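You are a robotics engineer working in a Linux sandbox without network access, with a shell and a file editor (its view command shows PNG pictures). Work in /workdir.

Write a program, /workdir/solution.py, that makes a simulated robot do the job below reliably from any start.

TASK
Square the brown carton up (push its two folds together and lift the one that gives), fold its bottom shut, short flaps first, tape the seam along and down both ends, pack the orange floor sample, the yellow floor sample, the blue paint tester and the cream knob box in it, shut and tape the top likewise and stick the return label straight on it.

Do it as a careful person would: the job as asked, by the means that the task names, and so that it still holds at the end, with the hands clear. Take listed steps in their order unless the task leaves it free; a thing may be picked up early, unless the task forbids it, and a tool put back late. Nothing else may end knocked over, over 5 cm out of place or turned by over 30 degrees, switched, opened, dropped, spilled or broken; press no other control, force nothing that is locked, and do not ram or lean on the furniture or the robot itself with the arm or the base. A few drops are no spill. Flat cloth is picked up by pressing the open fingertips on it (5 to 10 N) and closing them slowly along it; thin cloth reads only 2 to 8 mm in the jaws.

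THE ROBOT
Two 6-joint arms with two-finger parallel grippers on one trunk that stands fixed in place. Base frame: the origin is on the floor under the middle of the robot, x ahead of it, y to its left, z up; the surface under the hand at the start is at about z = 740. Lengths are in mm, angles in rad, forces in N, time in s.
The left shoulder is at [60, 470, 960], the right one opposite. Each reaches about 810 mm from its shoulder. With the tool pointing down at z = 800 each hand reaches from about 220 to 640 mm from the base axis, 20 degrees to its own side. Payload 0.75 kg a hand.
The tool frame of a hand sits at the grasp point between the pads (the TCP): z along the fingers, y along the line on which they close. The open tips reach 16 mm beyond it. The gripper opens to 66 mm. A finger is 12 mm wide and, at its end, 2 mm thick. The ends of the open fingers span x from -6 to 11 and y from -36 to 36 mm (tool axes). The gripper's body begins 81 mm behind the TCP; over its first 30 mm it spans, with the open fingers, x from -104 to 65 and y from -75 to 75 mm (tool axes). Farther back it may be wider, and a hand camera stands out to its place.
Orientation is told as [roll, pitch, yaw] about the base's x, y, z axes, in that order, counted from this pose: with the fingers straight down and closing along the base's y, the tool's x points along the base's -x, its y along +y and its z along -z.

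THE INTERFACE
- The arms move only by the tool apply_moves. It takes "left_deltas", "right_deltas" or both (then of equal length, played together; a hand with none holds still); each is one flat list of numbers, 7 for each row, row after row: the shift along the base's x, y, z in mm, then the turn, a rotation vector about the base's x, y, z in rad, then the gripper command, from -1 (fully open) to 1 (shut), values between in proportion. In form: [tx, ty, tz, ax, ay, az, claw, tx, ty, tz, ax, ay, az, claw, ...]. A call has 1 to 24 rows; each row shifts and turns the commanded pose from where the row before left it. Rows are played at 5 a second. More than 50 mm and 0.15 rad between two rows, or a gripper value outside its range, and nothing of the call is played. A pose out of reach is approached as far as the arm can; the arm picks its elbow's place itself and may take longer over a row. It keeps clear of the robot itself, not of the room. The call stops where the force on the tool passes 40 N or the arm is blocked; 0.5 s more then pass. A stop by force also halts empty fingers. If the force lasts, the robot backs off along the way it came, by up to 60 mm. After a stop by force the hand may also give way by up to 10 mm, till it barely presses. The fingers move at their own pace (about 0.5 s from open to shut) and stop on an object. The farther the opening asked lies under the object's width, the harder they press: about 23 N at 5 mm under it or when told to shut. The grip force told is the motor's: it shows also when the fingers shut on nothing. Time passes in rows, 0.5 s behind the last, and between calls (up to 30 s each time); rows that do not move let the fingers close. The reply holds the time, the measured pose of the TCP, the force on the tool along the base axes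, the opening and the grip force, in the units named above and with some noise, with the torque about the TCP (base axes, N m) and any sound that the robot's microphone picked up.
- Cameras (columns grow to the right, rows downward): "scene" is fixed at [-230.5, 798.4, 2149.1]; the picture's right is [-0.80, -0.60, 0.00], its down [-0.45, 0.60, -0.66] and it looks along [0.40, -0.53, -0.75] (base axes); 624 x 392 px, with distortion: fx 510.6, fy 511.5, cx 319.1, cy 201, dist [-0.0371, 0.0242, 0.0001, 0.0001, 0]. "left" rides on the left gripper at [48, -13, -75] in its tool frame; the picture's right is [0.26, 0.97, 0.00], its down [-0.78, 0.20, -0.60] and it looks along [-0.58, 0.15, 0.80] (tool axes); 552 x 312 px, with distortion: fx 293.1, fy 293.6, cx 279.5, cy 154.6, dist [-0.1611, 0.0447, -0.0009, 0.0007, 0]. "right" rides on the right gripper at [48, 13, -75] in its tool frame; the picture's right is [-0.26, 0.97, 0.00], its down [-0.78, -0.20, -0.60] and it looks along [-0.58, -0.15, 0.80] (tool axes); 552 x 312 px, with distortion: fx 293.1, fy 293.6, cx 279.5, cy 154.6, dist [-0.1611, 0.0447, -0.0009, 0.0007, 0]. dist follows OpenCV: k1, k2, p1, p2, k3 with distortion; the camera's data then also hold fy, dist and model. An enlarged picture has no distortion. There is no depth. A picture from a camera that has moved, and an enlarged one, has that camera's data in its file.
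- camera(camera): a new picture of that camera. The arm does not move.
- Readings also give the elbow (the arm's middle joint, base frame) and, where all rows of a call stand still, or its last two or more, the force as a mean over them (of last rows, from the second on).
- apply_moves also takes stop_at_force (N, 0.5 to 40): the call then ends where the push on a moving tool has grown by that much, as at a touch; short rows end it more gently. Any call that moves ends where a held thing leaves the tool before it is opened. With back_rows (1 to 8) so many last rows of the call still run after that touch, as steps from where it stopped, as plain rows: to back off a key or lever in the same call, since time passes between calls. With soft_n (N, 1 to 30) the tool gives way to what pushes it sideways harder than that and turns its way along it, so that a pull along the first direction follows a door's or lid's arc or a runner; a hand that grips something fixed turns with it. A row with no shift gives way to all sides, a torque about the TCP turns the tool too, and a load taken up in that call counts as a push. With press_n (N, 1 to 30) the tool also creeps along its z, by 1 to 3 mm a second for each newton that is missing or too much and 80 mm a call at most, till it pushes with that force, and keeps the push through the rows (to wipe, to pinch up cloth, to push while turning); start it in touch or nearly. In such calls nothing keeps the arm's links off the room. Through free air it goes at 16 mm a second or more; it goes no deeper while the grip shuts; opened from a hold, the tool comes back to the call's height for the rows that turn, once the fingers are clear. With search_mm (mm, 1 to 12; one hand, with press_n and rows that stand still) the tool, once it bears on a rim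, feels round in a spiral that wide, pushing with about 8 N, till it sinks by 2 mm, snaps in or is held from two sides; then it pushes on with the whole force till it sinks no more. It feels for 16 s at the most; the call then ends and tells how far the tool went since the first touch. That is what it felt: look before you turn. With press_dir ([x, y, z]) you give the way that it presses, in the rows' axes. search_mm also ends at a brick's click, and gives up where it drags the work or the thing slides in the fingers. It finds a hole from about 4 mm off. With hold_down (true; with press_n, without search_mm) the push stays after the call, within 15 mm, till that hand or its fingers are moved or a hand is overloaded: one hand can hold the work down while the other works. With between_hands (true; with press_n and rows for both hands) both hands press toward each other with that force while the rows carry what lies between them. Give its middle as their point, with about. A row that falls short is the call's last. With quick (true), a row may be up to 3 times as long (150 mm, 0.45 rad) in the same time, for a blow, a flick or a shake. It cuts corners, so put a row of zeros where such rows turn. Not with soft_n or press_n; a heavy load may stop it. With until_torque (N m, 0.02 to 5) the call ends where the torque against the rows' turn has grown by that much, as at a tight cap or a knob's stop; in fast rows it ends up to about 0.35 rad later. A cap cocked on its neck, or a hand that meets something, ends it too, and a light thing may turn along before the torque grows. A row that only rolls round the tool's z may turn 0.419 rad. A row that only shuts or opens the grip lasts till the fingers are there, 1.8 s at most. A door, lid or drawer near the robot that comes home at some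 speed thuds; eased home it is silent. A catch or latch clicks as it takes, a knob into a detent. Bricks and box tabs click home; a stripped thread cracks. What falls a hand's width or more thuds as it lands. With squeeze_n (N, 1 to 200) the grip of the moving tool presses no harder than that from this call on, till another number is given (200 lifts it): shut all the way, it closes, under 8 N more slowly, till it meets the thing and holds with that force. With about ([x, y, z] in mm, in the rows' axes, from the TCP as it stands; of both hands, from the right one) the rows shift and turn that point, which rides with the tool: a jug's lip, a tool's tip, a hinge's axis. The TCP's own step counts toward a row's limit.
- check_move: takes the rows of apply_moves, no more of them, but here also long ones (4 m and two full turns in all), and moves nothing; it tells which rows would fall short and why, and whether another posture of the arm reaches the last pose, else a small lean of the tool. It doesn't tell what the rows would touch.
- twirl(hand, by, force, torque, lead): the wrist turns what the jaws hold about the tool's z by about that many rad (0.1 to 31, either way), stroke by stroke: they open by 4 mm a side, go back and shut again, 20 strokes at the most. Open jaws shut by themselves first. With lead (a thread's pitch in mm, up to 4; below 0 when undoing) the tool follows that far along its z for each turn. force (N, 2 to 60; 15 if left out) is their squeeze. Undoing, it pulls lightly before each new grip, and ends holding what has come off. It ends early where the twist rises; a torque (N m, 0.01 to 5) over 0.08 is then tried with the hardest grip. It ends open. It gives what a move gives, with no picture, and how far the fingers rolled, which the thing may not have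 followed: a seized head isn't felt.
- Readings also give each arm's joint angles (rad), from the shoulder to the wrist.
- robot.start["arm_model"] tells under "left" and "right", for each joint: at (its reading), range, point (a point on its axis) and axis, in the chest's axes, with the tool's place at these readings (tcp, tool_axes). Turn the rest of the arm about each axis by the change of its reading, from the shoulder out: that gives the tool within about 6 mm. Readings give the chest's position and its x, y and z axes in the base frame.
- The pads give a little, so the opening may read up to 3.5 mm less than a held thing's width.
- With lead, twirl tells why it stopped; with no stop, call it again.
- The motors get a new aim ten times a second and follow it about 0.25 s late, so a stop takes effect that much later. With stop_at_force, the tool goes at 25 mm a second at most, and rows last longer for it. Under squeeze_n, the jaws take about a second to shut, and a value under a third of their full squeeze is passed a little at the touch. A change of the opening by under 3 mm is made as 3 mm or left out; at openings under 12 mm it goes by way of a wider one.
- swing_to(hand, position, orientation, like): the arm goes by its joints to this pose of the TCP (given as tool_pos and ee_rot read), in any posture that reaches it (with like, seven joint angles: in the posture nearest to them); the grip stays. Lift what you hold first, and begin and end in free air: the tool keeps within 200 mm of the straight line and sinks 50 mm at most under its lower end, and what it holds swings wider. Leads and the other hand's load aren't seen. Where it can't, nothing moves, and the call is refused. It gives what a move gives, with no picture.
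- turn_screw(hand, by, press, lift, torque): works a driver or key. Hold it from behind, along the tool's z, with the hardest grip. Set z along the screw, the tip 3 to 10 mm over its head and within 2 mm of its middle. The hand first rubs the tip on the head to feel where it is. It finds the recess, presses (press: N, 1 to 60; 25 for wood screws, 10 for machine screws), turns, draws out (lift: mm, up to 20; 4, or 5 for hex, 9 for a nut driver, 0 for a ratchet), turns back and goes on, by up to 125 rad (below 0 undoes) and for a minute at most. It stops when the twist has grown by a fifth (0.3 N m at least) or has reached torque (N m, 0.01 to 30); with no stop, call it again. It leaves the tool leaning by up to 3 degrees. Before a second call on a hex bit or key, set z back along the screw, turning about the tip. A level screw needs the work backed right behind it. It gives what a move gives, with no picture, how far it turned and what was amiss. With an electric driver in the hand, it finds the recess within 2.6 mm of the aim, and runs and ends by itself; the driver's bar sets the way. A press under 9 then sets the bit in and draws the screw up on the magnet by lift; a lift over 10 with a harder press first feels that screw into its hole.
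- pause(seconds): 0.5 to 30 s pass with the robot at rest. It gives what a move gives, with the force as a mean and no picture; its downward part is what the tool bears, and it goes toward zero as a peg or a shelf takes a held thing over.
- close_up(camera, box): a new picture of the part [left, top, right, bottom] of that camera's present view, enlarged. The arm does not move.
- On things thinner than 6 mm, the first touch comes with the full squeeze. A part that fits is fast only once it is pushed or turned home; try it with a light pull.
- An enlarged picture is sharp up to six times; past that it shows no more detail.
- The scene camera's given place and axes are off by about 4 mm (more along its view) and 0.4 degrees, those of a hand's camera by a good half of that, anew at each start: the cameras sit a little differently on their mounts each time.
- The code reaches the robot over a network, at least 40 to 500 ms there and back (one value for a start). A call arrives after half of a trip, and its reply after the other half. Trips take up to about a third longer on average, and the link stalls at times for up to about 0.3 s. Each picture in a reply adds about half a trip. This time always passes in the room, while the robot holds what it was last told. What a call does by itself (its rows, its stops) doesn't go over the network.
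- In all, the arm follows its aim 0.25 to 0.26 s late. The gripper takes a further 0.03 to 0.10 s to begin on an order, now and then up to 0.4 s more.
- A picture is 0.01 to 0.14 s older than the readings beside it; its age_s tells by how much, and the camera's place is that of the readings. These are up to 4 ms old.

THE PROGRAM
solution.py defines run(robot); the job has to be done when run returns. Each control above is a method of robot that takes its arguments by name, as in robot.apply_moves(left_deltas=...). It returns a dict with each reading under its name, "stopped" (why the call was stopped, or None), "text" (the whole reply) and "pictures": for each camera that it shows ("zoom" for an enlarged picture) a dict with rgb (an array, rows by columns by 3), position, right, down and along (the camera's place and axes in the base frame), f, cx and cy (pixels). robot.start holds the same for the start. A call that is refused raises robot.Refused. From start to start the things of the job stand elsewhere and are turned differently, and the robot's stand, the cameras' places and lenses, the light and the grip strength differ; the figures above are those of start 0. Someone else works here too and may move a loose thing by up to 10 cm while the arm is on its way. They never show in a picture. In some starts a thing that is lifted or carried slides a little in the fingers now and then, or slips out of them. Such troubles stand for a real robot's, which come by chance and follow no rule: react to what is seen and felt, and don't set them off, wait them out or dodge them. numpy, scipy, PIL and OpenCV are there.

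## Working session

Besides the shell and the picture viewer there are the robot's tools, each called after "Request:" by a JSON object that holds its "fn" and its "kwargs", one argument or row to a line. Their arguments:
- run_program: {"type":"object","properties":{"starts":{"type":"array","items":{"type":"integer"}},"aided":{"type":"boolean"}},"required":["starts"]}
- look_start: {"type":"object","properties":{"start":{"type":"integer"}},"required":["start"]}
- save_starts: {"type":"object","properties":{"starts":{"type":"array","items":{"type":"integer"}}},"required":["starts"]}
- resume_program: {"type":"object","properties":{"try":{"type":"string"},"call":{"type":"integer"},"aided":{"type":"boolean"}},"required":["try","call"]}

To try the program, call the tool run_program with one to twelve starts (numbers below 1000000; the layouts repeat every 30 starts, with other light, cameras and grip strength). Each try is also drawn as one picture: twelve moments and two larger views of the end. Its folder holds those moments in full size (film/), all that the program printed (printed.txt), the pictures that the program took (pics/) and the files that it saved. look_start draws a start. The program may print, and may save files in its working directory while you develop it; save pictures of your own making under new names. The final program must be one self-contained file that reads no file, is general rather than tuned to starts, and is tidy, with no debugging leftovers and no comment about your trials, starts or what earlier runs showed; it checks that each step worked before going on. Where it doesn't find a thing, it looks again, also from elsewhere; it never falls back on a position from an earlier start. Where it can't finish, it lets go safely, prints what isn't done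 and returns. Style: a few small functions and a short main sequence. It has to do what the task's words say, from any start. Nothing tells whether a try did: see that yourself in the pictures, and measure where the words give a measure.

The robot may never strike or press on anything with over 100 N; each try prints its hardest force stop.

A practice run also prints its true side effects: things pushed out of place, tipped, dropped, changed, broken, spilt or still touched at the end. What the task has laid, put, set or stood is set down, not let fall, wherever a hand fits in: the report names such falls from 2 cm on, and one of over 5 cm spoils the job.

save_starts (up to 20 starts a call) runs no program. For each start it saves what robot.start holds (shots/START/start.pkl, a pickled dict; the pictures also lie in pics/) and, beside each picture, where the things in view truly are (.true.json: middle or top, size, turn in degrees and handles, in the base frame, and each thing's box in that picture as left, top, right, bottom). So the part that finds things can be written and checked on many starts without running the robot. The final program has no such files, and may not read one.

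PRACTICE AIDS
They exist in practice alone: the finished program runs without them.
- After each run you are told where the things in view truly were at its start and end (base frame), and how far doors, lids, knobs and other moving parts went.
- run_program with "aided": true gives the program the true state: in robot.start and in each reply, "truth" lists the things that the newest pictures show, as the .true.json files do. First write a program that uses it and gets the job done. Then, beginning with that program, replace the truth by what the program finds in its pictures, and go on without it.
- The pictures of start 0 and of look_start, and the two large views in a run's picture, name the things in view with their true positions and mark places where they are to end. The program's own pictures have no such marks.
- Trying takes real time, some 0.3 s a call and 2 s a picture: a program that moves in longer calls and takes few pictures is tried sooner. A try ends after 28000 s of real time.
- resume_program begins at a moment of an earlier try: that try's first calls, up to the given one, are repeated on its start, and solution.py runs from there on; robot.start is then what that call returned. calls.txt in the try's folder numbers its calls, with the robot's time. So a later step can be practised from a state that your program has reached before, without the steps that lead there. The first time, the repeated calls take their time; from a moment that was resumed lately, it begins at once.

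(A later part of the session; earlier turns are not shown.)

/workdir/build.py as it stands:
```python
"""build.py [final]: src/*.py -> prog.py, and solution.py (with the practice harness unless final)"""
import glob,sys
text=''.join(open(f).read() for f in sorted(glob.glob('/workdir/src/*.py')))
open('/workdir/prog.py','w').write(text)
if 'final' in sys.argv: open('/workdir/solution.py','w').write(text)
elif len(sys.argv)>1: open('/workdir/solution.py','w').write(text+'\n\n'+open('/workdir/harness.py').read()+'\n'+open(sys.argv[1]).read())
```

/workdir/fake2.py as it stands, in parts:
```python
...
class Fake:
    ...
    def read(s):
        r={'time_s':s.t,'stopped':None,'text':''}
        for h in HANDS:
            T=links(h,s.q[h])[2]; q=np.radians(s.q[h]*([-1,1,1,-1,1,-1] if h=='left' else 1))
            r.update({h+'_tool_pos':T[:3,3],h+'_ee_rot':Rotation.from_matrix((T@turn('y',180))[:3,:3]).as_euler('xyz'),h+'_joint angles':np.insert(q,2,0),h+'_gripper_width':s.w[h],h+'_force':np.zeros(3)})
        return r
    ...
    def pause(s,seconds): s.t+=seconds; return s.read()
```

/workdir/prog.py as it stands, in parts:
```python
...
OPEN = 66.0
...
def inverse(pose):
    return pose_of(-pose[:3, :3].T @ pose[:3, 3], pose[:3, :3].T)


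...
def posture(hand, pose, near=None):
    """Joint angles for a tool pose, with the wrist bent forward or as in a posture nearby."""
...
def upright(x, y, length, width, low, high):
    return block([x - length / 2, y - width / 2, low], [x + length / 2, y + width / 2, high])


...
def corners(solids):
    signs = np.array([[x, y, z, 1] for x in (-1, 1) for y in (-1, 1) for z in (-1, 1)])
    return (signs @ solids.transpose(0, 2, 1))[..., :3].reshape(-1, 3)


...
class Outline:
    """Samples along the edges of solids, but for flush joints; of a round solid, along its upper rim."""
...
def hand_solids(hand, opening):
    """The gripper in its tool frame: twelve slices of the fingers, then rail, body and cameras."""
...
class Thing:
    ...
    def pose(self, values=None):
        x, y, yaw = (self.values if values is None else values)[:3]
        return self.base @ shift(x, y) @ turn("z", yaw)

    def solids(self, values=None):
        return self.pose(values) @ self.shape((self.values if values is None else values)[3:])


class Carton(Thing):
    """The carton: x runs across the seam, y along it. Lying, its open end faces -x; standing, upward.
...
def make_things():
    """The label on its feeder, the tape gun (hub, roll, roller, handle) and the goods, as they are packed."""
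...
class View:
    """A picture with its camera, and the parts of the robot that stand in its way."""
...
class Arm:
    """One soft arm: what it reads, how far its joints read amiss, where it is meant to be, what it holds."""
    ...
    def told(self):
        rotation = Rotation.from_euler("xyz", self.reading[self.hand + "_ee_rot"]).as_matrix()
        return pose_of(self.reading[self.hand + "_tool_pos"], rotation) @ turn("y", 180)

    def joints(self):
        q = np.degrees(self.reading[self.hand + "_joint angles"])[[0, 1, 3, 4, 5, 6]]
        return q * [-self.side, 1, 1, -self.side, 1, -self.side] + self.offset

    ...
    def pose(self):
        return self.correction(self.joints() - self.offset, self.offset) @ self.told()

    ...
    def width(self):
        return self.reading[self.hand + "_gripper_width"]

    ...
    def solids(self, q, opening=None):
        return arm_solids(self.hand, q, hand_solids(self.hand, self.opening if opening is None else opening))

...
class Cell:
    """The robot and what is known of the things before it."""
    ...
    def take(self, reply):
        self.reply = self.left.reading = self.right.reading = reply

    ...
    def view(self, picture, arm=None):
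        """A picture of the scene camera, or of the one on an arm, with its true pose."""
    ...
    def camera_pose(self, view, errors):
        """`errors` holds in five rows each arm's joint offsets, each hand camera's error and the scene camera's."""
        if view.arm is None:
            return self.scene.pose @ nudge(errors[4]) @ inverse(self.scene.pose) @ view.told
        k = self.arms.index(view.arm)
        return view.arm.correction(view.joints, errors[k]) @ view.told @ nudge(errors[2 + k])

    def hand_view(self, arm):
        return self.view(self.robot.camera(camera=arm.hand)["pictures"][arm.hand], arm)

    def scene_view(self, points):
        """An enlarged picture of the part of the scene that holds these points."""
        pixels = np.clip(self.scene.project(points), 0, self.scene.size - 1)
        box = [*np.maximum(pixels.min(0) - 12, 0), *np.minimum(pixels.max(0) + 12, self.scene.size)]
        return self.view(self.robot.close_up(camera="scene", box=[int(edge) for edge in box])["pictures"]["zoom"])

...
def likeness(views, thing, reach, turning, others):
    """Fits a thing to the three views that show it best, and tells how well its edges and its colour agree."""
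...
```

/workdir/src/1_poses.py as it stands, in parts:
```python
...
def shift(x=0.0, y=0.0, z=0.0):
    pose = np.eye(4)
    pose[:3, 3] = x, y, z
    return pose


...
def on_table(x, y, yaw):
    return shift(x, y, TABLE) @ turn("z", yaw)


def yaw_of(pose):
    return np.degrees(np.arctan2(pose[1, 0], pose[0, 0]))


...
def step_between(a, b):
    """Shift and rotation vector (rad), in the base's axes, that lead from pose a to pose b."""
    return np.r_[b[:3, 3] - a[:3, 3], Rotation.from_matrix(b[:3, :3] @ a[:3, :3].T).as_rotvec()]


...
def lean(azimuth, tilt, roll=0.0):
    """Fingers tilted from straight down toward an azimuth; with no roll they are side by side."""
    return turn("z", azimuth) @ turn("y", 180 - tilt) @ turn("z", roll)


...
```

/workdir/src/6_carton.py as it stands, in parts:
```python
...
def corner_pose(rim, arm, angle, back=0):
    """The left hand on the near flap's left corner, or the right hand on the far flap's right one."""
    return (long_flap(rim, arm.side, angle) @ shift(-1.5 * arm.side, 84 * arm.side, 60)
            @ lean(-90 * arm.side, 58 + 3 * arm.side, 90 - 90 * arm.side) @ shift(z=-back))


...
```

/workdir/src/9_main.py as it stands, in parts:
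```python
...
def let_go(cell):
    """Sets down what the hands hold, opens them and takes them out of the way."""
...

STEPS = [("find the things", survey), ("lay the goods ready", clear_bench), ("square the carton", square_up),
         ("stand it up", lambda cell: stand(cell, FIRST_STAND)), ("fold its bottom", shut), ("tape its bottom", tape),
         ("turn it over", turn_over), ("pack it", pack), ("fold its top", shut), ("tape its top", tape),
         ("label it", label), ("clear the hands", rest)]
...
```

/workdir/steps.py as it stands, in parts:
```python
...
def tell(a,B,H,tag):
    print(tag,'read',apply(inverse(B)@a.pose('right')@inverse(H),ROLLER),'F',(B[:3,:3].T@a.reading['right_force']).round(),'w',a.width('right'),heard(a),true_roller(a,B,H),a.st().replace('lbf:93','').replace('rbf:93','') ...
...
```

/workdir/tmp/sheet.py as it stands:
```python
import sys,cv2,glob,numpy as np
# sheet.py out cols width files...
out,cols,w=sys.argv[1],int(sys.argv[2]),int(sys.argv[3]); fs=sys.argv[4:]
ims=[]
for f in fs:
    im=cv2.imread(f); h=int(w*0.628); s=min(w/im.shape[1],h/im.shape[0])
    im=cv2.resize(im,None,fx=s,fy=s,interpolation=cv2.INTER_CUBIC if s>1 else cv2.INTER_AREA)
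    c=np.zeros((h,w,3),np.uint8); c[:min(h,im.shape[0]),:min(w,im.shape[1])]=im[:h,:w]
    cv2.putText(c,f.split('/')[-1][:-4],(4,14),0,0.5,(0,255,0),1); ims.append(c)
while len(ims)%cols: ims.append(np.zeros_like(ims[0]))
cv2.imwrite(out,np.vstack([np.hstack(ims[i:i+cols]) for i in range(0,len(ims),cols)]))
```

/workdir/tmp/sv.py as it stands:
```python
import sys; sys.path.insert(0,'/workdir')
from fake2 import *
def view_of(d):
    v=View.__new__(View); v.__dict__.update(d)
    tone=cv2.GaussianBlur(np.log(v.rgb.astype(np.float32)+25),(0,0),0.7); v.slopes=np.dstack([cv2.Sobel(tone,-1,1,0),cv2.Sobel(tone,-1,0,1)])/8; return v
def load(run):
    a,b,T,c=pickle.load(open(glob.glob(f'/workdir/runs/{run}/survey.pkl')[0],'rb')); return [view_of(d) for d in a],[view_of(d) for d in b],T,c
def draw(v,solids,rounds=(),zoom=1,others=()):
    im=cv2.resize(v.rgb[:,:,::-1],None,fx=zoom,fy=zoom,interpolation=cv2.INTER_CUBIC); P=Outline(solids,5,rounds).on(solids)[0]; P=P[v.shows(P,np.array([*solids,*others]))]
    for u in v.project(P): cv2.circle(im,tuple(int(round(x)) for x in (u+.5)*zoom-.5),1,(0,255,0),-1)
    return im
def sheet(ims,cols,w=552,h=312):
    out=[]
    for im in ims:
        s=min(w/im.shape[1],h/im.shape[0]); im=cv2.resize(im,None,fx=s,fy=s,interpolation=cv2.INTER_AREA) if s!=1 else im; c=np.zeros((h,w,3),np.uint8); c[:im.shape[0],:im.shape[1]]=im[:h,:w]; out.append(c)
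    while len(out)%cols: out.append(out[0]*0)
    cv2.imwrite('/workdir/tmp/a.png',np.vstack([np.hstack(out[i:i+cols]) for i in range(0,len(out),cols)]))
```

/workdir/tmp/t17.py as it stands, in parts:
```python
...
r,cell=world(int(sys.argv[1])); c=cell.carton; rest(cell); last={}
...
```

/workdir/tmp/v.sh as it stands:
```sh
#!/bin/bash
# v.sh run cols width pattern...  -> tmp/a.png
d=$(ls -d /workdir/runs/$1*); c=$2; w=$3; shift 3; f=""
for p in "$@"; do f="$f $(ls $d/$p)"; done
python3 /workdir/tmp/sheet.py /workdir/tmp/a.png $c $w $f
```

```bash
cd /workdir; python3 - <<'EOF'
s=open('/workdir/src/6_carton.py').read()
s=s.replace("58 + 3 * arm.side","50 - 5 * arm.side")
open('/workdir/src/6_carton.py','w').write(s)
EOF
cat > harness.py <<'EOF'
# ================================================================ practice harness (not part of the final program)
import pickle, os, glob, sys, time, traceback
np.set_printoptions(precision=0, suppress=True, linewidth=200)
NAMES = {'label': 'return label', 'tape gun': 'red tape gun', 'orange sample': 'orange floor sample', 'yellow sample': 'yellow floor sample',
         'knob box': 'cream knob box', 'paint tester': 'blue paint tester'}
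LOG = open('log.txt', 'w', buffering=1)
SPY = CELL = None
def log(*a): print('%d/%.0f' % (SPY.calls, SPY.t), *a, file=LOG)


class Spy:
    def __init__(s, robot):
        s.robot, s.start, s.T, s.calls, s.t = robot, robot.start, {}, 0, robot.start.get('time_s', 0)
        s.Refused = robot.Refused; s.note(robot.start)

    def note(s, r):
        s.now = {t['name']: t for t in r.get('truth', [])}; s.T.update(s.now); s.t = r.get('time_s', s.t); return r

    def __getattr__(s, name):
        def call(**k):
            s.calls += 1; r = s.note(getattr(s.robot, name)(**k))
            if r.get('stopped'): log('!!', r['stopped'][:150], where())
            for line in r.get('text', '').split('\n'):
                if 'heard' in line and 'rip' not in line or 'out of reach' in line: log('  ~', line[:150], where())
            return r
        return call


def where():
    return [f'{f.name}:{f.lineno}' for f in traceback.extract_stack() if f.filename == __file__ and f.lineno < FIRST_LINE and f.name not in ('move', 'go', 'until', 'run')][-2:]
FIRST_LINE = open(__file__).read().split('# =========')[0].count('\n')


def state():
    c = SPY.T.get('brown carton', {})
    return '%s %s/%s ' % (np.array(c.get('centre', [])), c.get('yaw'), c.get('tilt')) + ' '.join(
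        '%s:%.0f' % (''.join(w[0] for w in n[13:].split()), t['now']) for n, t in sorted(SPY.T.items()) if 'now' in t and abs(t['now']) > 0.9 and 'back wall' not in n and 'right wall' not in n)


def true_values(th):
    t = SPY.T.get(NAMES[th.name])
    if not t: return np.zeros(3)
    P = on_table(*t['centre'][:2], t['yaw'] + 90 * (th.name == 'label')) @ (shift(38, 10) if 'gun' in th.name else np.eye(4))
    return np.r_[P[:2, 3], yaw_of(P)]


def miss(th):
    e = th.values[:3] - true_values(th); e[2] = (e[2] + 90) % 180 - 90 if th.turning else 0
    return e


def hands():
    return ' '.join('%s err%s w%.0f' % (a.hand[0], (a.pose() - a.goal)[:3, 3], a.width()) for a in CELL.arms)


def traced(name, tell):
    f = globals()[name]
    def g(*a, **k):
        try: r = f(*a, **k)
        except Trouble as e: log(name, 'TROUBLE', e); raise
        log(name, *tell(r, *a)); return r
    g.__name__ = name; globals()[name] = g


def shot(tag, *cams):
    """extra pictures, kept with their calibrated poses"""
    c = CELL.carton; box = corners(np.array([c.pose() @ upright(0, 0, 330, 440, 0, 300)]))
    views = [CELL.scene_view(box) if cam == 'scene' else CELL.hand_view(getattr(CELL, cam)) for cam in cams]
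    for cam, v in zip(cams, views): cv2.imwrite('%03d_%s_%s.jpg' % (SPY.calls, tag, cam), v.rgb[:, :, ::-1])
    return views


def keep(name, views, **more):
    pickle.dump(([{k: v for k, v in view.__dict__.items() if k not in ('slopes', 'arm')} for view in views], dict(SPY.T), more), open(name + '.pkl', 'wb'))


_locate = locate
def locate(views, thing, *a, **k):
    before = thing.values.copy(); fit = _locate(views, thing, *a, **k); locate.fit = fit
    if isinstance(thing, (Carton, HeldGun)) and SPY and SPY.t > 150:
        keep('%03d_%s' % (SPY.calls, type(thing).__name__), views, a=a[:3], before=before, values=thing.values, base=thing.base, fit=fit,
             pitch=getattr(thing, 'pitch', 0), sealed=getattr(thing, 'sealed', 0), others=CELL.solids([thing]))
    return fit


traced('watch_carton', lambda r, cell, *a: ('fit %.2f' % locate.fit, cell.carton.values, '|', state()))
traced('hover', lambda r, cell, arm, th, *a: (th.name, 'fit %.2f' % locate.fit, th.values, 'miss', miss(th)))
traced('pick_up', lambda r, cell, arm, th, *a: (th.name, hands()))
traced('set_down', lambda r, cell, arm, v: (v,))
traced('search', lambda r, cell, th, *a: (th.name, th.values, 'miss', miss(th)))
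traced('survey', lambda r, cell: (cell.errors[:2].round(1).tolist(), cell.carton.values[:3], *[miss(th) for th in cell.things[1:]]))
traced('measure_gun', lambda r, cell: ('fit %.2f' % r, cell.right.grasp[:3, 3], np.degrees(step_between(lean(0, 0, 180), cell.right.grasp)[3:])))
traced('let_go', lambda r, cell: ())
traced('draw_near', lambda r, cell, arm, th: (th.name, th.values))
for _name in 'raise_flap lift_wall stand_up fold_short_flaps fold_long_flaps run_tape lay_down stow stick_label put_gun_back slide'.split():
    traced(_name, lambda r, cell, *a, n=_name: (shot(n, 'scene') and '', r if r is not None else '', hands(), '|', state()))


def checkpoint(number):
    CELL.take(SPY.pause(seconds=0.5))
    plain = lambda o, *no: {k: v for k, v in o.__dict__.items() if k not in no}
    pickle.dump(dict(cell=plain(CELL, 'robot', 'reply', 'arms', 'left', 'right', 'carton', 'things', 'scene', 'label', 'gun', 'goods'), scene=plain(CELL.scene),
                     arms=[plain(a, 'reading', 'outline', 'load') for a in CELL.arms], calls=SPY.calls, number=number, T=SPY.T,
                     things=[(plain(t, 'boxes'), t in CELL.things) for t in (CELL.carton, CELL.label, CELL.gun, *CELL.goods)]), open('ckpt_%d.pkl' % number, 'wb'))
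    log('== checkpoint', number, 'after', STEPS[number - 1][0])


def restore(path):
    d = pickle.load(open(path, 'rb')); cell = Cell.__new__(Cell); cell.__dict__.update(d['cell']); cell.robot, cell.reply = SPY, SPY.start
    cell.scene = View.__new__(View); cell.scene.__dict__.update(d['scene']); cell.arms = cell.left, cell.right = [Arm.__new__(Arm) for _ in HANDS]
    for a, v in zip(cell.arms, d['arms']):
        a.__dict__.update(v); a.reading, a.load = SPY.start, None; a.outline = Outline(a.solids(a.joints(), OPEN), 20)
    things = cell.carton, cell.label, cell.gun, *cell.goods = [Carton(), *make_things()]
    for t, (v, _) in zip(things, d['things']): t.values, t.base = v['values'], v['base']
    cell.carton.pitch, cell.carton.sealed = d['things'][0][0]['pitch'], d['things'][0][0]['sealed']
    cell.things = [t for t, (_, on) in zip(things, d['things']) if on]; SPY.calls, SPY.T = d['calls'], d['T']
    return cell, d['number']


def begin(robot):
    """resumes from the checkpoint whose time matches"""
    global SPY, CELL
    SPY = Spy(robot)
    CELL, first = restore(RESUME) if SPY.t > 1 else (Cell(SPY), 0)
    return CELL, first


RESUME, LAST = None, 99
def run(robot):
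    cell, first = begin(robot)
    for number in range(first, min(len(STEPS), LAST)):
        try:
            STEPS[number][1](cell); checkpoint(number + 1)
        except Exception as e:
            log('STOP in', STEPS[number][0], repr(e), '' if isinstance(e, Trouble) else traceback.format_exc()); print('STOP in', STEPS[number][0], e)
            shot('stop', 'scene'); let_go(cell); return
    print('done')
EOF
sed -i 's/STEPS = \[("find the things", survey)/STEPS = [("find the things", lambda cell: survey(cell))/' src/9_main.py
echo "" > tmp/e0.py; python3 build.py tmp/e0.py; python3 -c "
import os; os.chdir('/tmp'); import sys; sys.path.insert(0,'/workdir'); import solution"; cd tmp; python3 t17.py 0
```

```text
('l', 'lay_down', 1037, 'lay_down') [-54.  14. 104.  -5.  12. -50.] cell.move({arm: [squeeze(arm, share) for share in (0, 0, *shares)] for
('l', 'run_tape', 1394, 'run_tape') [-58.  27.  98. -14.  12.  17.] cell.go(left, rim @ tip_at([75, 115, 50], lean(-150, 42)))
```

Request:
{"fn": "run_program", "kwargs": {
  "starts": [20,0,12,9],
  "aided": true
}}

```text
start 20: the program ran to its end; ended at 389 s after 188 calls; force stops 0; side effects: none; picture: runs/077_start20/film.png
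truly, at the start (base frame, mm): brown carton middle [428.0, 70.0, 742.0], turned -90.0 degrees; orange floor sample middle [304.0, 298.0, 750.0], turned 29.0 degrees; brown carton inside top [383.0, 70.0, 823.0], turned -90.0 degrees; yellow floor sample middle [416.0, 275.0, 750.0], turned -92.0 degrees; blue paint tester middle [637.0, 248.0, 760.0], turned 18.0 degrees; cream knob box middle [484.0, 366.0, 759.0], turned -83.0 degrees; return label middle [648.0, -200.0, 815.0], turned -90.0 degrees; brown carton back bottom flap middle [337.0, -90.0, 751.0], turned to 0.0 degrees (shut 90.0, open 0.0); brown carton front bottom flap middle [337.0, 70.0, 742.0], turned to 0.0 degrees (shut 90.0, open 0.0); brown carton back wall middle [428.0, -90.0, 751.0], turned to 178.0 degrees (shut 90.0, open 0.0); brown carton left bottom flap middle [341.0, 100.0, 748.0], turned to 0.0 degrees (shut 90.0, open 0.0); brown carton left wall middle [428.0, 100.0, 748.0], turned to 2.0 degrees (shut 90.0, open 0.0); brown carton left top flap middle [515.0, 100.0, 748.0], turned to 0.0 degrees (shut 90.0, open 0.0); brown carton back top flap middle [519.0, -90.0, 751.0], turned to 0.0 degrees (shut 90.0, open 0.0); brown carton front top flap middle [519.0, 70.0, 742.0], turned to 0.0 degrees (shut 90.0, open 0.0); red tape gun middle [452.0, -318.0, 769.0], turned 5.0 degrees
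truly, at the end (base frame, mm): brown carton middle [428.0, 70.0, 742.0], turned -90.0 degrees; orange floor sample middle [302.0, 296.0, 750.0], turned 27.0 degrees; brown carton inside top [383.0, 70.0, 823.0], turned -90.0 degrees; yellow floor sample middle [373.0, 340.0, 763.0], turned -179.0 degrees; blue paint tester middle [637.0, 248.0, 760.0], turned 18.0 degrees; cream knob box middle [484.0, 366.0, 759.0], turned -83.0 degrees; return label middle [648.0, -200.0, 815.0], turned -90.0 degrees; red tape gun middle [452.0, -318.0, 769.0], turned 5.0 degrees; brown carton left bottom flap middle [341.0, 100.0, 748.0], turned to 0.0 degrees (shut 90.0, open 0.0); brown carton back bottom flap middle [337.0, -90.0, 751.0], turned to 0.0 degrees (shut 90.0, open 0.0)
truly, parts that move: brown carton back bottom flap turns from 90 (shut) to 0 (open) degrees: 0 at the start, 0 to 0 on the way, 0 at the end; brown carton front bottom flap turns from 90 (shut) to 0 (open) degrees: 0 at the start, 0 to 0 on the way, 0 at the end; brown carton back wall turns from 90 (shut) to 0 (open) degrees: 178 at the start, 178 to 178 on the way, 178 at the end; brown carton left bottom flap turns from 90 (shut) to 0 (open) degrees: 0 at the start, 0 to 0 on the way, 0 at the end; brown carton left wall turns from 90 (shut) to 0 (open) degrees: 2 at the start, 2 to 2 on the way, 2 at the end; brown carton left top flap turns from 90 (shut) to 0 (open) degrees: 0 at the start, 0 to 0 on the way, 0 at the end; brown carton back top flap turns from 90 (shut) to 0 (open) degrees: 0 at the start, 0 to 0 on the way, 0 at the end; brown carton front top flap turns from 90 (shut) to 0 (open) degrees: 0 at the start, 0 to 0 on the way, 0 at the end
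STOP in lay the goods ready the goods could not be laid ready

start 0: the program crashed; ended at 306 s after 123 calls; force stops 0; side effects: none; picture: runs/077_start0/film.png
truly, at the start (base frame, mm): brown carton middle [374.0, -108.0, 742.0], turned -79.0 degrees; orange floor sample middle [319.0, 172.0, 750.0], turned -78.0 degrees; brown carton inside top [330.0, -116.0, 823.0], turned -79.0 degrees; yellow floor sample middle [456.0, 93.0, 750.0], turned 50.0 degrees; blue paint tester middle [627.0, -150.0, 760.0], turned -89.0 degrees; cream knob box middle [635.0, 178.0, 759.0], turned 91.0 degrees; return label middle [678.0, -328.0, 815.0], turned -93.0 degrees; brown carton back wall middle [404.0, -265.0, 751.0], turned to 178.0 degrees (shut 90.0, open 0.0); brown carton back bottom flap middle [315.0, -282.0, 751.0], turned to 0.0 degrees (shut 90.0, open 0.0); brown carton front bottom flap middle [284.0, -125.0, 742.0], turned to 0.0 degrees (shut 90.0, open 0.0); brown carton back top flap middle [494.0, -247.0, 751.0], turned to 0.0 degrees (shut 90.0, open 0.0); brown carton left wall middle [368.0, -78.0, 748.0], turned to 2.0 degrees (shut 90.0, open 0.0); brown carton left bottom flap middle [282.0, -95.0, 748.0], turned to 0.0 degrees (shut 90.0, open 0.0); brown carton front top flap middle [464.0, -90.0, 742.0], turned to 0.0 degrees (shut 90.0, open 0.0); brown carton left top flap middle [454.0, -61.0, 748.0], turned to 0.0 degrees (shut 90.0, open 0.0); red tape gun middle [541.0, -489.0, 769.0], turned -7.0 degrees
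truly, at the end (base frame, mm): brown carton middle [374.0, -108.0, 742.0], turned -79.0 degrees; orange floor sample middle [319.0, 172.0, 750.0], turned -78.0 degrees; brown carton inside top [330.0, -116.0, 823.0], turned -79.0 degrees; yellow floor sample middle [456.0, 93.0, 750.0], turned 50.0 degrees; blue paint tester middle [627.0, -150.0, 760.0], turned -89.0 degrees; cream knob box middle [331.0, 354.0, 759.0], turned 82.0 degrees; return label middle [678.0, -328.0, 815.0], turned -93.0 degrees; brown carton back top flap middle [494.0, -247.0, 751.0], turned to 0.0 degrees (shut 90.0, open 0.0); brown carton back wall middle [404.0, -265.0, 751.0], turned to 178.0 degrees (shut 90.0, open 0.0); label feeder middle [704.0, -329.0, 777.0], turned -93.0 degrees; brown carton front top flap middle [464.0, -90.0, 742.0], turned to 0.0 degrees (shut 90.0, open 0.0); brown carton left top flap middle [454.0, -61.0, 748.0], turned to 0.0 degrees (shut 90.0, open 0.0); brown carton back bottom flap middle [315.0, -282.0, 751.0], turned to 0.0 degrees (shut 90.0, open 0.0); brown carton left wall middle [368.0, -78.0, 748.0], turned to 2.0 degrees (shut 90.0, open 0.0); red tape gun middle [541.0, -489.0, 769.0], turned -7.0 degrees; brown carton front bottom flap middle [284.0, -125.0, 742.0], turned to 0.0 degrees (shut 90.0, open 0.0)
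truly, parts that move: brown carton back wall turns from 90 (shut) to 0 (open) degrees: 178 at the start, 178 to 178 on the way, 178 at the end; brown carton back bottom flap turns from 90 (shut) to 0 (open) degrees: 0 at the start, 0 to 0 on the way, 0 at the end; brown carton front bottom flap turns from 90 (shut) to 0 (open) degrees: 0 at the start, 0 to 0 on the way, 0 at the end; brown carton back top flap turns from 90 (shut) to 0 (open) degrees: 0 at the start, 0 to 0 on the way, 0 at the end; brown carton left wall turns from 90 (shut) to 0 (open) degrees: 2 at the start, 2 to 2 on the way, 2 at the end; brown carton left bottom flap turns from 90 (shut) to 0 (open) degrees: 0 at the start, 0 to 0 on the way, 0 at the end; brown carton front top flap turns from 90 (shut) to 0 (open) degrees: 0 at the start, 0 to 0 on the way, 0 at the end; brown carton left top flap turns from 90 (shut) to 0 (open) degrees: 0 at the start, 0 to 0 on the way, 0 at the end

                  ~~~~~^^^^^^^^^^^^^^^^^^^^^^^^^^^^^^^^^
  File "solution.py", line 1623, in g
    try: r = f(*a, **k)
             ~^^^^^^^^^
  File "solution.py", line 1184, in hover
    raise Trouble(f"the {thing.name} does not stay in sight")
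<run_path>.Trouble: the orange sample does not stay in sight

During handling of the above exception, another exception occurred:

Traceback (most recent call last):
  File "solution.py", line 1697, in run
    STEPS[number][1](cell); checkpoint(number + 1)
    ~~~~~~~~~~~~~~~~^^^^^^
  File "solution.py", line 1491, in clear_bench
    let_go(cell)
    ~~~~~~^^^^^^
  File "solution.py", line 1623, in g
    try: r = f(*a, **k)
             ~^^^^^^^^^
  File "solution.py", line 1458, in let_go
    cell.go(arm, arm.goal @ shift(z=-30), shift(z=30) @ arm.goal @ shift(z=-50), step=15)
    ~~~~~~~^^^^^^^^^^^^^^^^^^^^^^^^^^^^^^^^^^^^^^^^^^^^^^^^^^^^^^^^^^^^^^^^^^^^^^^^^^^^^^
  File "solution.py", line 635, in go
    return self.move({arm: list(poses)}, push=None if push is None else {arm: push}, **options)
           ~~~~~~~~~^^^^^^^^^^^^^^^^^^^^^^^^^^^^^^^^^^^^^^^^^^^^^^^^^^^^^^^^^^^^^^^^^^^^^^^^^^^
  File "solution.py", line 629, in move
    raise Trouble(f"a move was stopped ({self.reply['stopped'] or 'out of reach'})")
<run_path>.Trouble: a move was stopped (out of reach)

During handling of the above exception, another exception occurred:

Traceback (most recent call last):
  File "solution.py", line 1700, in run
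    shot('stop', 'scene'); let_go(cell); return
                           ~~~~~~^^^^^^
  File "solution.py", line 1623, in g
    try: r = f(*a, **k)
             ~^^^^^^^^^
  File "solution.py", line 1458, in let_go
    cell.go(arm, arm.goal @ shift(z=-30), shift(z=30) @ arm.goal @ shift(z=-50), step=15)
    ~~~~~~~^^^^^^^^^^^^^^^^^^^^^^^^^^^^^^^^^^^^^^^^^^^^^^^^^^^^^^^^^^^^^^^^^^^^^^^^^^^^^^
  File "solution.py", line 635, in go
    return self.move({arm: list(poses)}, push=None if push is None else {arm: push}, **options)
           ~~~~~~~~~^^^^^^^^^^^^^^^^^^^^^^^^^^^^^^^^^^^^^^^^^^^^^^^^^^^^^^^^^^^^^^^^^^^^^^^^^^^
  File "solution.py", line 629, in move
    raise Trouble(f"a move was stopped ({self.reply['stopped'] or 'out of reach'})")
<run_path>.Trouble: a move was stopped (out of reach)

start 12: the program ran to its end; ended at 454 s after 204 calls; force stops 0; side effects: none; picture: runs/077_start12/film.png
truly, at the start (base frame, mm): brown carton middle [371.0, 54.0, 742.0], turned -67.0 degrees; orange floor sample middle [326.0, 259.0, 750.0], turned -98.0 degrees; brown carton inside top [330.0, 37.0, 823.0], turned -67.0 degrees; yellow floor sample middle [455.0, 279.0, 750.0], turned -180.0 degrees; blue paint tester middle [452.0, 381.0, 760.0], turned 48.0 degrees; cream knob box middle [591.0, 57.0, 759.0], turned -119.0 degrees; return label middle [648.0, -198.0, 815.0], turned -83.0 degrees; brown carton back bottom flap middle [348.0, -128.0, 751.0], turned to 0.0 degrees (shut 90.0, open 0.0); brown carton back wall middle [433.0, -93.0, 751.0], turned to 178.0 degrees (shut 90.0, open 0.0); brown carton front bottom flap middle [287.0, 19.0, 742.0], turned to 0.0 degrees (shut 90.0, open 0.0); brown carton left bottom flap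 middle [279.0, 49.0, 748.0], turned to 0.0 degrees (shut 90.0, open 0.0); brown carton back top flap middle [517.0, -58.0, 751.0], turned to 0.0 degrees (shut 90.0, open 0.0); brown carton left wall middle [360.0, 82.0, 748.0], turned to 2.0 degrees (shut 90.0, open 0.0); brown carton left top flap middle [441.0, 116.0, 748.0], turned to 0.0 degrees (shut 90.0, open 0.0); brown carton front top flap middle [456.0, 89.0, 742.0], turned to 0.0 degrees (shut 90.0, open 0.0); red tape gun middle [424.0, -347.0, 769.0], turned -13.0 degrees
truly, at the end (base frame, mm): brown carton middle [332.0, 242.0, 752.0], turned -84.0 degrees; orange floor sample middle [482.0, 330.0, 750.0], turned 163.0 degrees; brown carton inside top [283.0, 233.0, 830.0], turned -84.0 degrees; yellow floor sample middle [571.0, 371.0, 750.0], turned 179.0 degrees; blue paint tester middle [456.0, 393.0, 760.0], turned 47.0 degrees; cream knob box middle [274.0, 414.0, 759.0], turned -147.0 degrees; return label middle [648.0, -198.0, 815.0], turned -83.0 degrees; brown carton left wall middle [328.0, 271.0, 759.0], turned to 2.0 degrees (shut 90.0, open 0.0); red tape gun middle [424.0, -347.0, 769.0], turned -13.0 degrees; brown carton left top flap middle [415.0, 281.0, 765.0], turned to -1.3 degrees (shut 90.0, open 0.0); brown carton left bottom flap middle [242.0, 262.0, 755.0], turned to -1.0 degrees (shut 90.0, open 0.0); brown carton front top flap middle [423.0, 251.0, 758.0], turned to 1.7 degrees (shut 90.0, open 0.0); brown carton front bottom flap middle [241.0, 232.0, 747.0], turned to 1.3 degrees (shut 90.0, open 0.0)
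truly, parts that move: brown carton back bottom flap turns from 90 (shut) to 0 (open) degrees: 0 at the start, -59.5 to 0.4 on the way, -25.1 at the end; brown carton back wall turns from 90 (shut) to 0 (open) degrees: 178 at the start, 175.2 to 178 on the way, 178 at the end; brown carton front bottom flap turns from 90 (shut) to 0 (open) degrees: 0 at the start, 0 to 1.3 on the way, 1.3 at the end; brown carton left bottom flap turns from 90 (shut) to 0 (open) degrees: 0 at the start, -1 to 0.3 on the way, -1 at the end; brown carton back top flap turns from 90 (shut) to 0 (open) degrees: 0 at the start, -1.3 to 0.5 on the way, -0.8 at the end; brown carton left wall turns from 90 (shut) to 0 (open) degrees: 2 at the start, 2 to 4.8 on the way, 2 at the end; brown carton left top flap turns from 90 (shut) to 0 (open) degrees: 0 at the start, -1.3 to 0 on the way, -1.3 at the end; brown carton front top flap turns from 90 (shut) to 0 (open) degrees: 0 at the start, 0 to 2.8 on the way, 1.7 at the end
STOP in square the carton the carton is not as expected

start 9: the program ran to its end; ended at 830 s after 469 calls; force stops 0; side effects: none; picture: runs/077_start9/film.png
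truly, at the start (base frame, mm): brown carton middle [407.0, 27.0, 742.0], turned -94.0 degrees; orange floor sample middle [570.0, 204.0, 750.0], turned -65.0 degrees; brown carton inside top [362.0, 30.0, 823.0], turned -94.0 degrees; yellow floor sample middle [320.0, 301.0, 750.0], turned -70.0 degrees; blue paint tester middle [453.0, 229.0, 760.0], turned -92.0 degrees; cream knob box middle [475.0, 313.0, 759.0], turned -174.0 degrees; return label middle [642.0, -227.0, 815.0], turned -79.0 degrees; brown carton back bottom flap middle [305.0, -126.0, 751.0], turned to 0.0 degrees (shut 90.0, open 0.0); brown carton back wall middle [396.0, -132.0, 751.0], turned to 178.0 degrees (shut 90.0, open 0.0); brown carton front bottom flap middle [316.0, 33.0, 742.0], turned to 0.0 degrees (shut 90.0, open 0.0); brown carton left bottom flap middle [322.0, 63.0, 748.0], turned to 0.0 degrees (shut 90.0, open 0.0); brown carton back top flap middle [487.0, -138.0, 751.0], turned to 0.0 degrees (shut 90.0, open 0.0); brown carton left wall middle [409.0, 57.0, 748.0], turned to 2.0 degrees (shut 90.0, open 0.0); brown carton front top flap middle [498.0, 21.0, 742.0], turned to 0.0 degrees (shut 90.0, open 0.0); brown carton left top flap middle [496.0, 52.0, 748.0], turned to 0.0 degrees (shut 90.0, open 0.0); red tape gun middle [426.0, -347.0, 769.0], turned -1.0 degrees
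truly, at the end (base frame, mm): brown carton middle [407.0, 27.0, 742.0], turned -94.0 degrees; orange floor sample middle [570.0, 204.0, 750.0], turned -65.0 degrees; brown carton inside top [362.0, 30.0, 823.0], turned -94.0 degrees; yellow floor sample middle [608.0, 373.0, 750.0], turned 1.0 degrees; blue paint tester middle [453.0, 229.0, 760.0], turned -92.0 degrees; cream knob box middle [475.0, 313.0, 759.0], turned -174.0 degrees; return label middle [642.0, -227.0, 815.0], turned -79.0 degrees; red tape gun middle [426.0, -347.0, 769.0], turned -1.0 degrees; brown carton back bottom flap middle [305.0, -126.0, 751.0], turned to 0.0 degrees (shut 90.0, open 0.0); brown carton back wall middle [396.0, -132.0, 751.0], turned to 178.0 degrees (shut 90.0, open 0.0); brown carton right top flap middle [482.0, -168.0, 745.0], turned to -0.0 degrees (shut 90.0, open 0.0)
truly, parts that move: brown carton back bottom flap turns from 90 (shut) to 0 (open) degrees: 0 at the start, 0 to 0 on the way, 0 at the end; brown carton back wall turns from 90 (shut) to 0 (open) degrees: 178 at the start, 178 to 178 on the way, 178 at the end; brown carton front bottom flap turns from 90 (shut) to 0 (open) degrees: 0 at the start, 0 to 0 on the way, 0 at the end; brown carton left bottom flap turns from 90 (shut) to 0 (open) degrees: 0 at the start, 0 to 0 on the way, 0 at the end; brown carton back top flap turns from 90 (shut) to 0 (open) degrees: 0 at the start, 0 to 0 on the way, 0 at the end; brown carton left wall turns from 90 (shut) to 0 (open) degrees: 2 at the start, 2 to 2 on the way, 2 at the end; brown carton front top flap turns from 90 (shut) to 0 (open) degrees: 0 at the start, 0 to 0 on the way, 0 at the end; brown carton left top flap turns from 90 (shut) to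 0 (open) degrees: 0 at the start, 0 to 0 on the way, 0 at the end
STOP in lay the goods ready the goods could not be laid ready
```

```bash
cd /workdir/runs; for k in 20 0 12 9; do echo "=== $k"; grep -v "let_go\|^[0-9/]* search" 077_start$k/log.txt | cut -c1-175 | head -$([ $k = 12 ] && echo 22 || echo 9); done
```

```text
=== 20
53/146 survey [[0.3, -0.0, 0.1, -1.2, 0.9, 0.1], [0.3, 0.3, -0.1, -0.3, 0.6, -1.1]] [424. -10.  -0.] [-5.  1. -0.] [-6.  1. -1.] [-4. -4.  2.] [-4. -1.  0.] [-5. -1. -0.] [-10
54/160 == checkpoint 1 after find the things
74/204 hover TROUBLE the orange sample was not found
74/204 pick_up TROUBLE the orange sample was not found
83/222 hover yellow sample fit 0.79 [411. 275.  88.] miss [-5. -0.  0.]
90/230 pick_up yellow sample l err[ 3. -3.  1.] w48 r err[-2. -0.  1.] w66
97/243 set_down [370 340   0]
97/243 hover TROUBLE the orange sample cannot be reached
97/243 draw_near TROUBLE the orange sample cannot be reached
=== 0
73/214 survey [[1.2, -0.2, 0.3, -2.5, 0.1, 1.1], [0.8, 0.4, -0.0, -1.4, -2.2, -1.4]] [ 391. -185.   11.] [0. 4. 1.] [ 0.  6. -1.] [-1.  1.  0.] [-0.  1.  1.] [-1.  3.  1.] [-2
74/220 == checkpoint 1 after find the things
78/226 hover knob box fit 0.72 [635. 181. -88.] miss [-0.  3.  1.]
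87/240 pick_up knob box l err[-2.  0. -9.] w47 r err[-2.  2. -4.] w66
94/255 set_down [330 355 -90]
114/289 hover TROUBLE the orange sample does not stay in sight
114/289 pick_up TROUBLE the orange sample does not stay in sight
118/298 STOP in lay the goods ready Trouble('a move was stopped (out of reach)') 
=== 12
53/153 survey [[0.7, 0.1, 0.0, -1.7, 0.7, 3.0], [-0.9, 0.3, -0.2, 2.1, 0.7, -2.3]] [401. -20.  22.] [-3. -1. -0.] [-4.  2. -0.] [ 1. -0.  0.] [-1. -1. -0.] [-2. -1. -1.] [-1. 
54/168 == checkpoint 1 after find the things
73/202 hover TROUBLE the yellow sample was not found
73/202 pick_up TROUBLE the yellow sample was not found
82/221 hover yellow sample fit 0.84 [452. 278.   0.] miss [-3. -1.  0.]
91/233 pick_up yellow sample l err[ 4. -2.  1.] w48 r err[-0. -1.  1.] w66
98/244 set_down [570 370   0]
106/260 hover orange sample fit 0.75 [325. 259.  81.] miss [-1. -0. -1.]
113/271 pick_up orange sample l err[ 3. -3. -1.] w50 r err[-0. -1.  1.] w66
119/283 set_down [490 295   0]
122/287 hover knob box fit 0.77 [588.  56.  61.] miss [-3. -1. -0.]
129/300 draw_near knob box [548. 156.  61.]
137/316 hover knob box fit 0.89 [548. 155.  77.] miss [-3. -0. -1.]
145/328 pick_up knob box l err[ 3.  0. -5.] w44 r err[-1. -1.  1.] w66
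152/343 set_down [330 355  90]
153/344 == checkpoint 2 after lay the goods ready
157/352 watch_carton fit 0.97 [401. -19.  22.   2.   0.   0.   0.   0.] | [371.  54. 742.] -67.0/0 lw:2
167/372 slide   l err[ 1.  3. -5.] w0 r err[ 4.  0. -1.] w0 | [460.  66. 742.] -93.0/0 lw:2
171/379 watch_carton fit 0.98 [453. -14.  -3.   2.   0.   0.   0.   0.] | [460.  66. 742.] -93.0/0 lw:2
188/414 raise_flap   l err[-5.  2. -4.] w3 r err[-4. -1. -8.] w24 | [422.  57. 747.] -101.0/3 bbf:-41 btf:-1 ftf:2 ltf:-1 lw:2 rtf:2
197/431 watch_carton fit 0.28 [453. -14.  -3.   2.   0.   0.   0.   0.] | [345. 245. 894.] -83.0/43 bbf:-25 ftf:1 ltf:-1 lw:5
197/431 STOP in square the carton Trouble('the carton is not as expected') 
=== 9
54/151 survey [[1.0, -0.1, 0.1, -3.3, -0.8, 0.3], [-0.4, -0.2, 0.3, 0.6, -0.1, -3.0]] [403. -54.  -4.] [ 1. -2.  0.] [-1. -0. -1.] [ 1. -3.  0.] [ 3. -3. -1.] [ 2. -3. -0.] [ 
55/166 == checkpoint 1 after find the things
58/170 hover yellow sample fit 0.98 [322. 298. -71.] miss [ 2. -3. -1.]
66/180 pick_up yellow sample l err[ 4. -3.  1.] w48 r err[3. 0. 8.] w66
72/193 set_down [610 370   0]
92/221 hover TROUBLE the paint tester does not stay in sight
92/221 pick_up TROUBLE the paint tester does not stay in sight
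118/263 hover TROUBLE the paint tester does not stay in sight
118/263 pick_up TROUBLE the paint tester does not stay in sight
```

```bash
cd /workdir; ls runs/077_start0/pics | grep png | tail -22 | tr '\n' ' '; ls runs/077_start12/*.jpg; sed -n 75,100p runs/077_start0/calls.txt | cut -c1-70 | grep -v apply
```

```text
083_left.png 086_right.png 088_left.png 090_left.png 093_right.png 095_left.png 098_right.png 103_left.png 104_zoom.png 124_left.png 125_zoom.png 127_left.png 130_left.png 131_zoom.png 133_left.png 135_left.png 136_zoom.png 138_left.png 141_left.png 142_zoom.png 144_left.png 149_zoom.png runs/077_start12/167_slide_scene.jpg
runs/077_start12/188_raise_flap_scene.jpg
runs/077_start12/198_stop_scene.jpg
77 226.8 s camera
78 227.3 s close_up
96 259.5 s camera
97 260.1 s close_up
99 263.9 s camera
```

```bash
cd /workdir; tmp/v.sh 077_start0 3 460 'pics/103_left.png' 'pics/104_zoom.png' 'pics/124_left.png' 'pics/125_zoom.png' ../077_start12/188_raise_flap_scene.jpg ../077_start12/198_stop_scene.jpg
```

```text
(no output)
```

View /workdir/tmp/a.png

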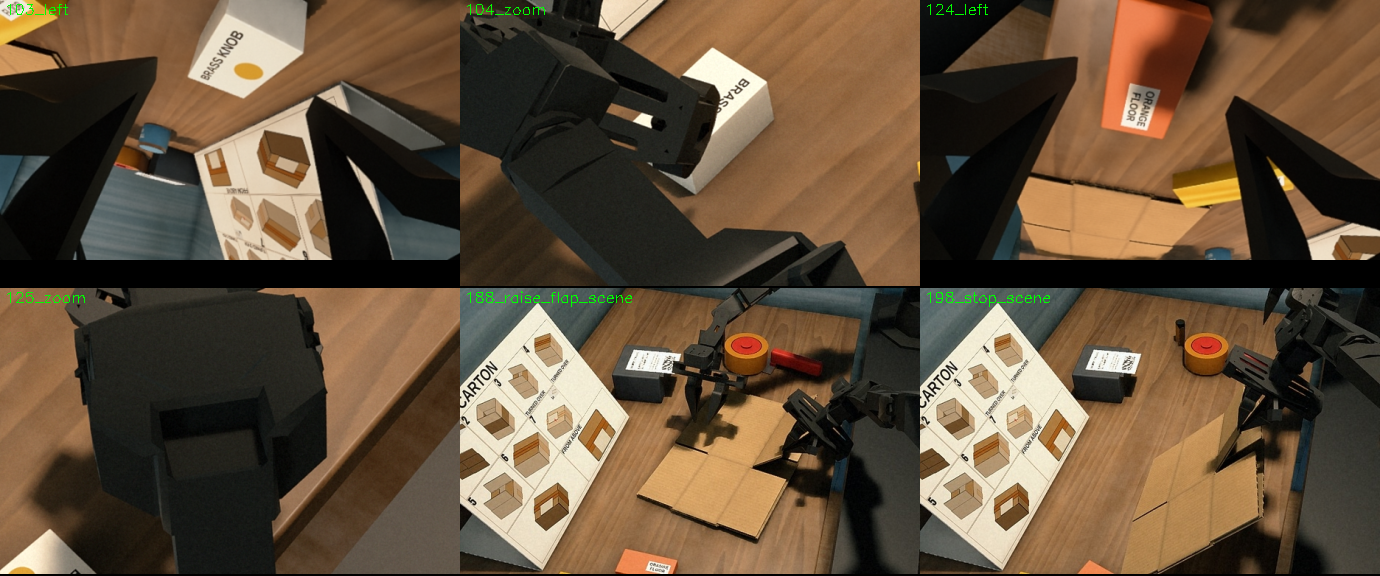

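```bash
cd /workdir; ls runs/077_start20/pics | grep png | tr '\n' ' ' | cut -c1-900; cat > tmp/rv.py <<'EOF'
"""views of a run, from its pics/ and a checkpoint"""
from sv import *
import prog,os
def run_cell(run,ck=1):
    d=pickle.load(open(f'/workdir/runs/{run}/ckpt_{ck}.pkl','rb')); k=int(run.split('start')[1])%30; cell=Cell(Fake(k)); cell.errors=d['cell']['errors']; cell.scene.__dict__.update(d['scene'])
    things=cell.carton,cell.label,cell.gun,*cell.goods=[Carton(),*make_things()]
    for t,(v,_) in zip(things,d['things']): t.values,t.base=v['values'],v['base']
    for a,v in zip(cell.arms,d['arms']): a.mount,a.offset=v['mount'],v['offset']
    cell.things=things; cell.unexplored=[]; cell.run=run; return cell
def pic(cell,name,width=66):
    f=glob.glob(f'/workdir/runs/{cell.run}/pics/{name}*.png')[0]; j=json.load(open(f[:-3]+'json')); j['rgb']=cv2.imread(f)[:,:,::-1]; v=View(j)
    arm=v.arm=cell.left if 'left' in f else cell.right if 'right' in f else None
    v.joints=arm and posture(arm.hand,v.told@inverse(arm.mount)); v.pose=cell.camera_pose(v,cell.errors)
    if arm: v.blockers=inverse(arm.mount)@hand_solids(arm.hand,width)[:12]
    return v
EOF
cd tmp; cat > t18.py <<'EOF'
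from rv import *
cell=run_cell('077_start20'); th=cell.goods[0]; v0=th.values.copy(); ims=[]
names=[os.path.basename(f)[:-4] for f in sorted(glob.glob('/workdir/runs/077_start20/pics/*left.png'))]; print(names)
for n in names[11:17]:
    v=pic(cell,n); th.values=v0.copy(); f=likeness([v],th,12,10,cell.solids([th])); th.values=v0.copy(); g=locate([v],th,12,10,others=cell.solids([th]),step=4); print(n,'%.2f %.2f'%(f,g),th.values-v0); ims.append(draw(v,th.solids()))
sheet(ims,3,460,260)
EOF
python3 t18.py
```

```text
000_left.png 000_right.png 000_scene.png 007_zoom.png 008_zoom.png 012_left.png 015_left.png 018_left.png 021_left.png 027_left.png 030_left.png 032_left.png 041_right.png 044_right.png 050_right.png 053_right.png 055_right.png 058_right.png 060_right.png 066_left.png 068_left.png 070_right.png 073_right.png 077_left.png 078_zoom.png 082_left.png 084_left.png 086_left.png 089_left.png 091_left.png 093_left.png 096_left.png 098_left.png 108_left.png 109_zoom.png 217_zoom.png 
['000_left', '012_left', '015_left', '018_left', '021_left', '027_left', '030_left', '032_left', '066_left', '068_left', '077_left', '082_left', '084_left', '086_left', '089_left', '091_left', '093_left', '096_left', '098_left', '108_left']
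082_left 0.00 0.92 [-1.2  3.3 -1.3]
084_left 0.20 0.86 [-1.3  2.9 -0.6]
086_left 0.00 0.00 [-12.  -12.   -5.4]
089_left 0.00 0.00 [-12.  -12.   -5.4]
091_left 0.00 0.97 [-0.1  3.6 -1.5]
093_left 0.21 0.90 [-0.4  3.1 -2.1]
```

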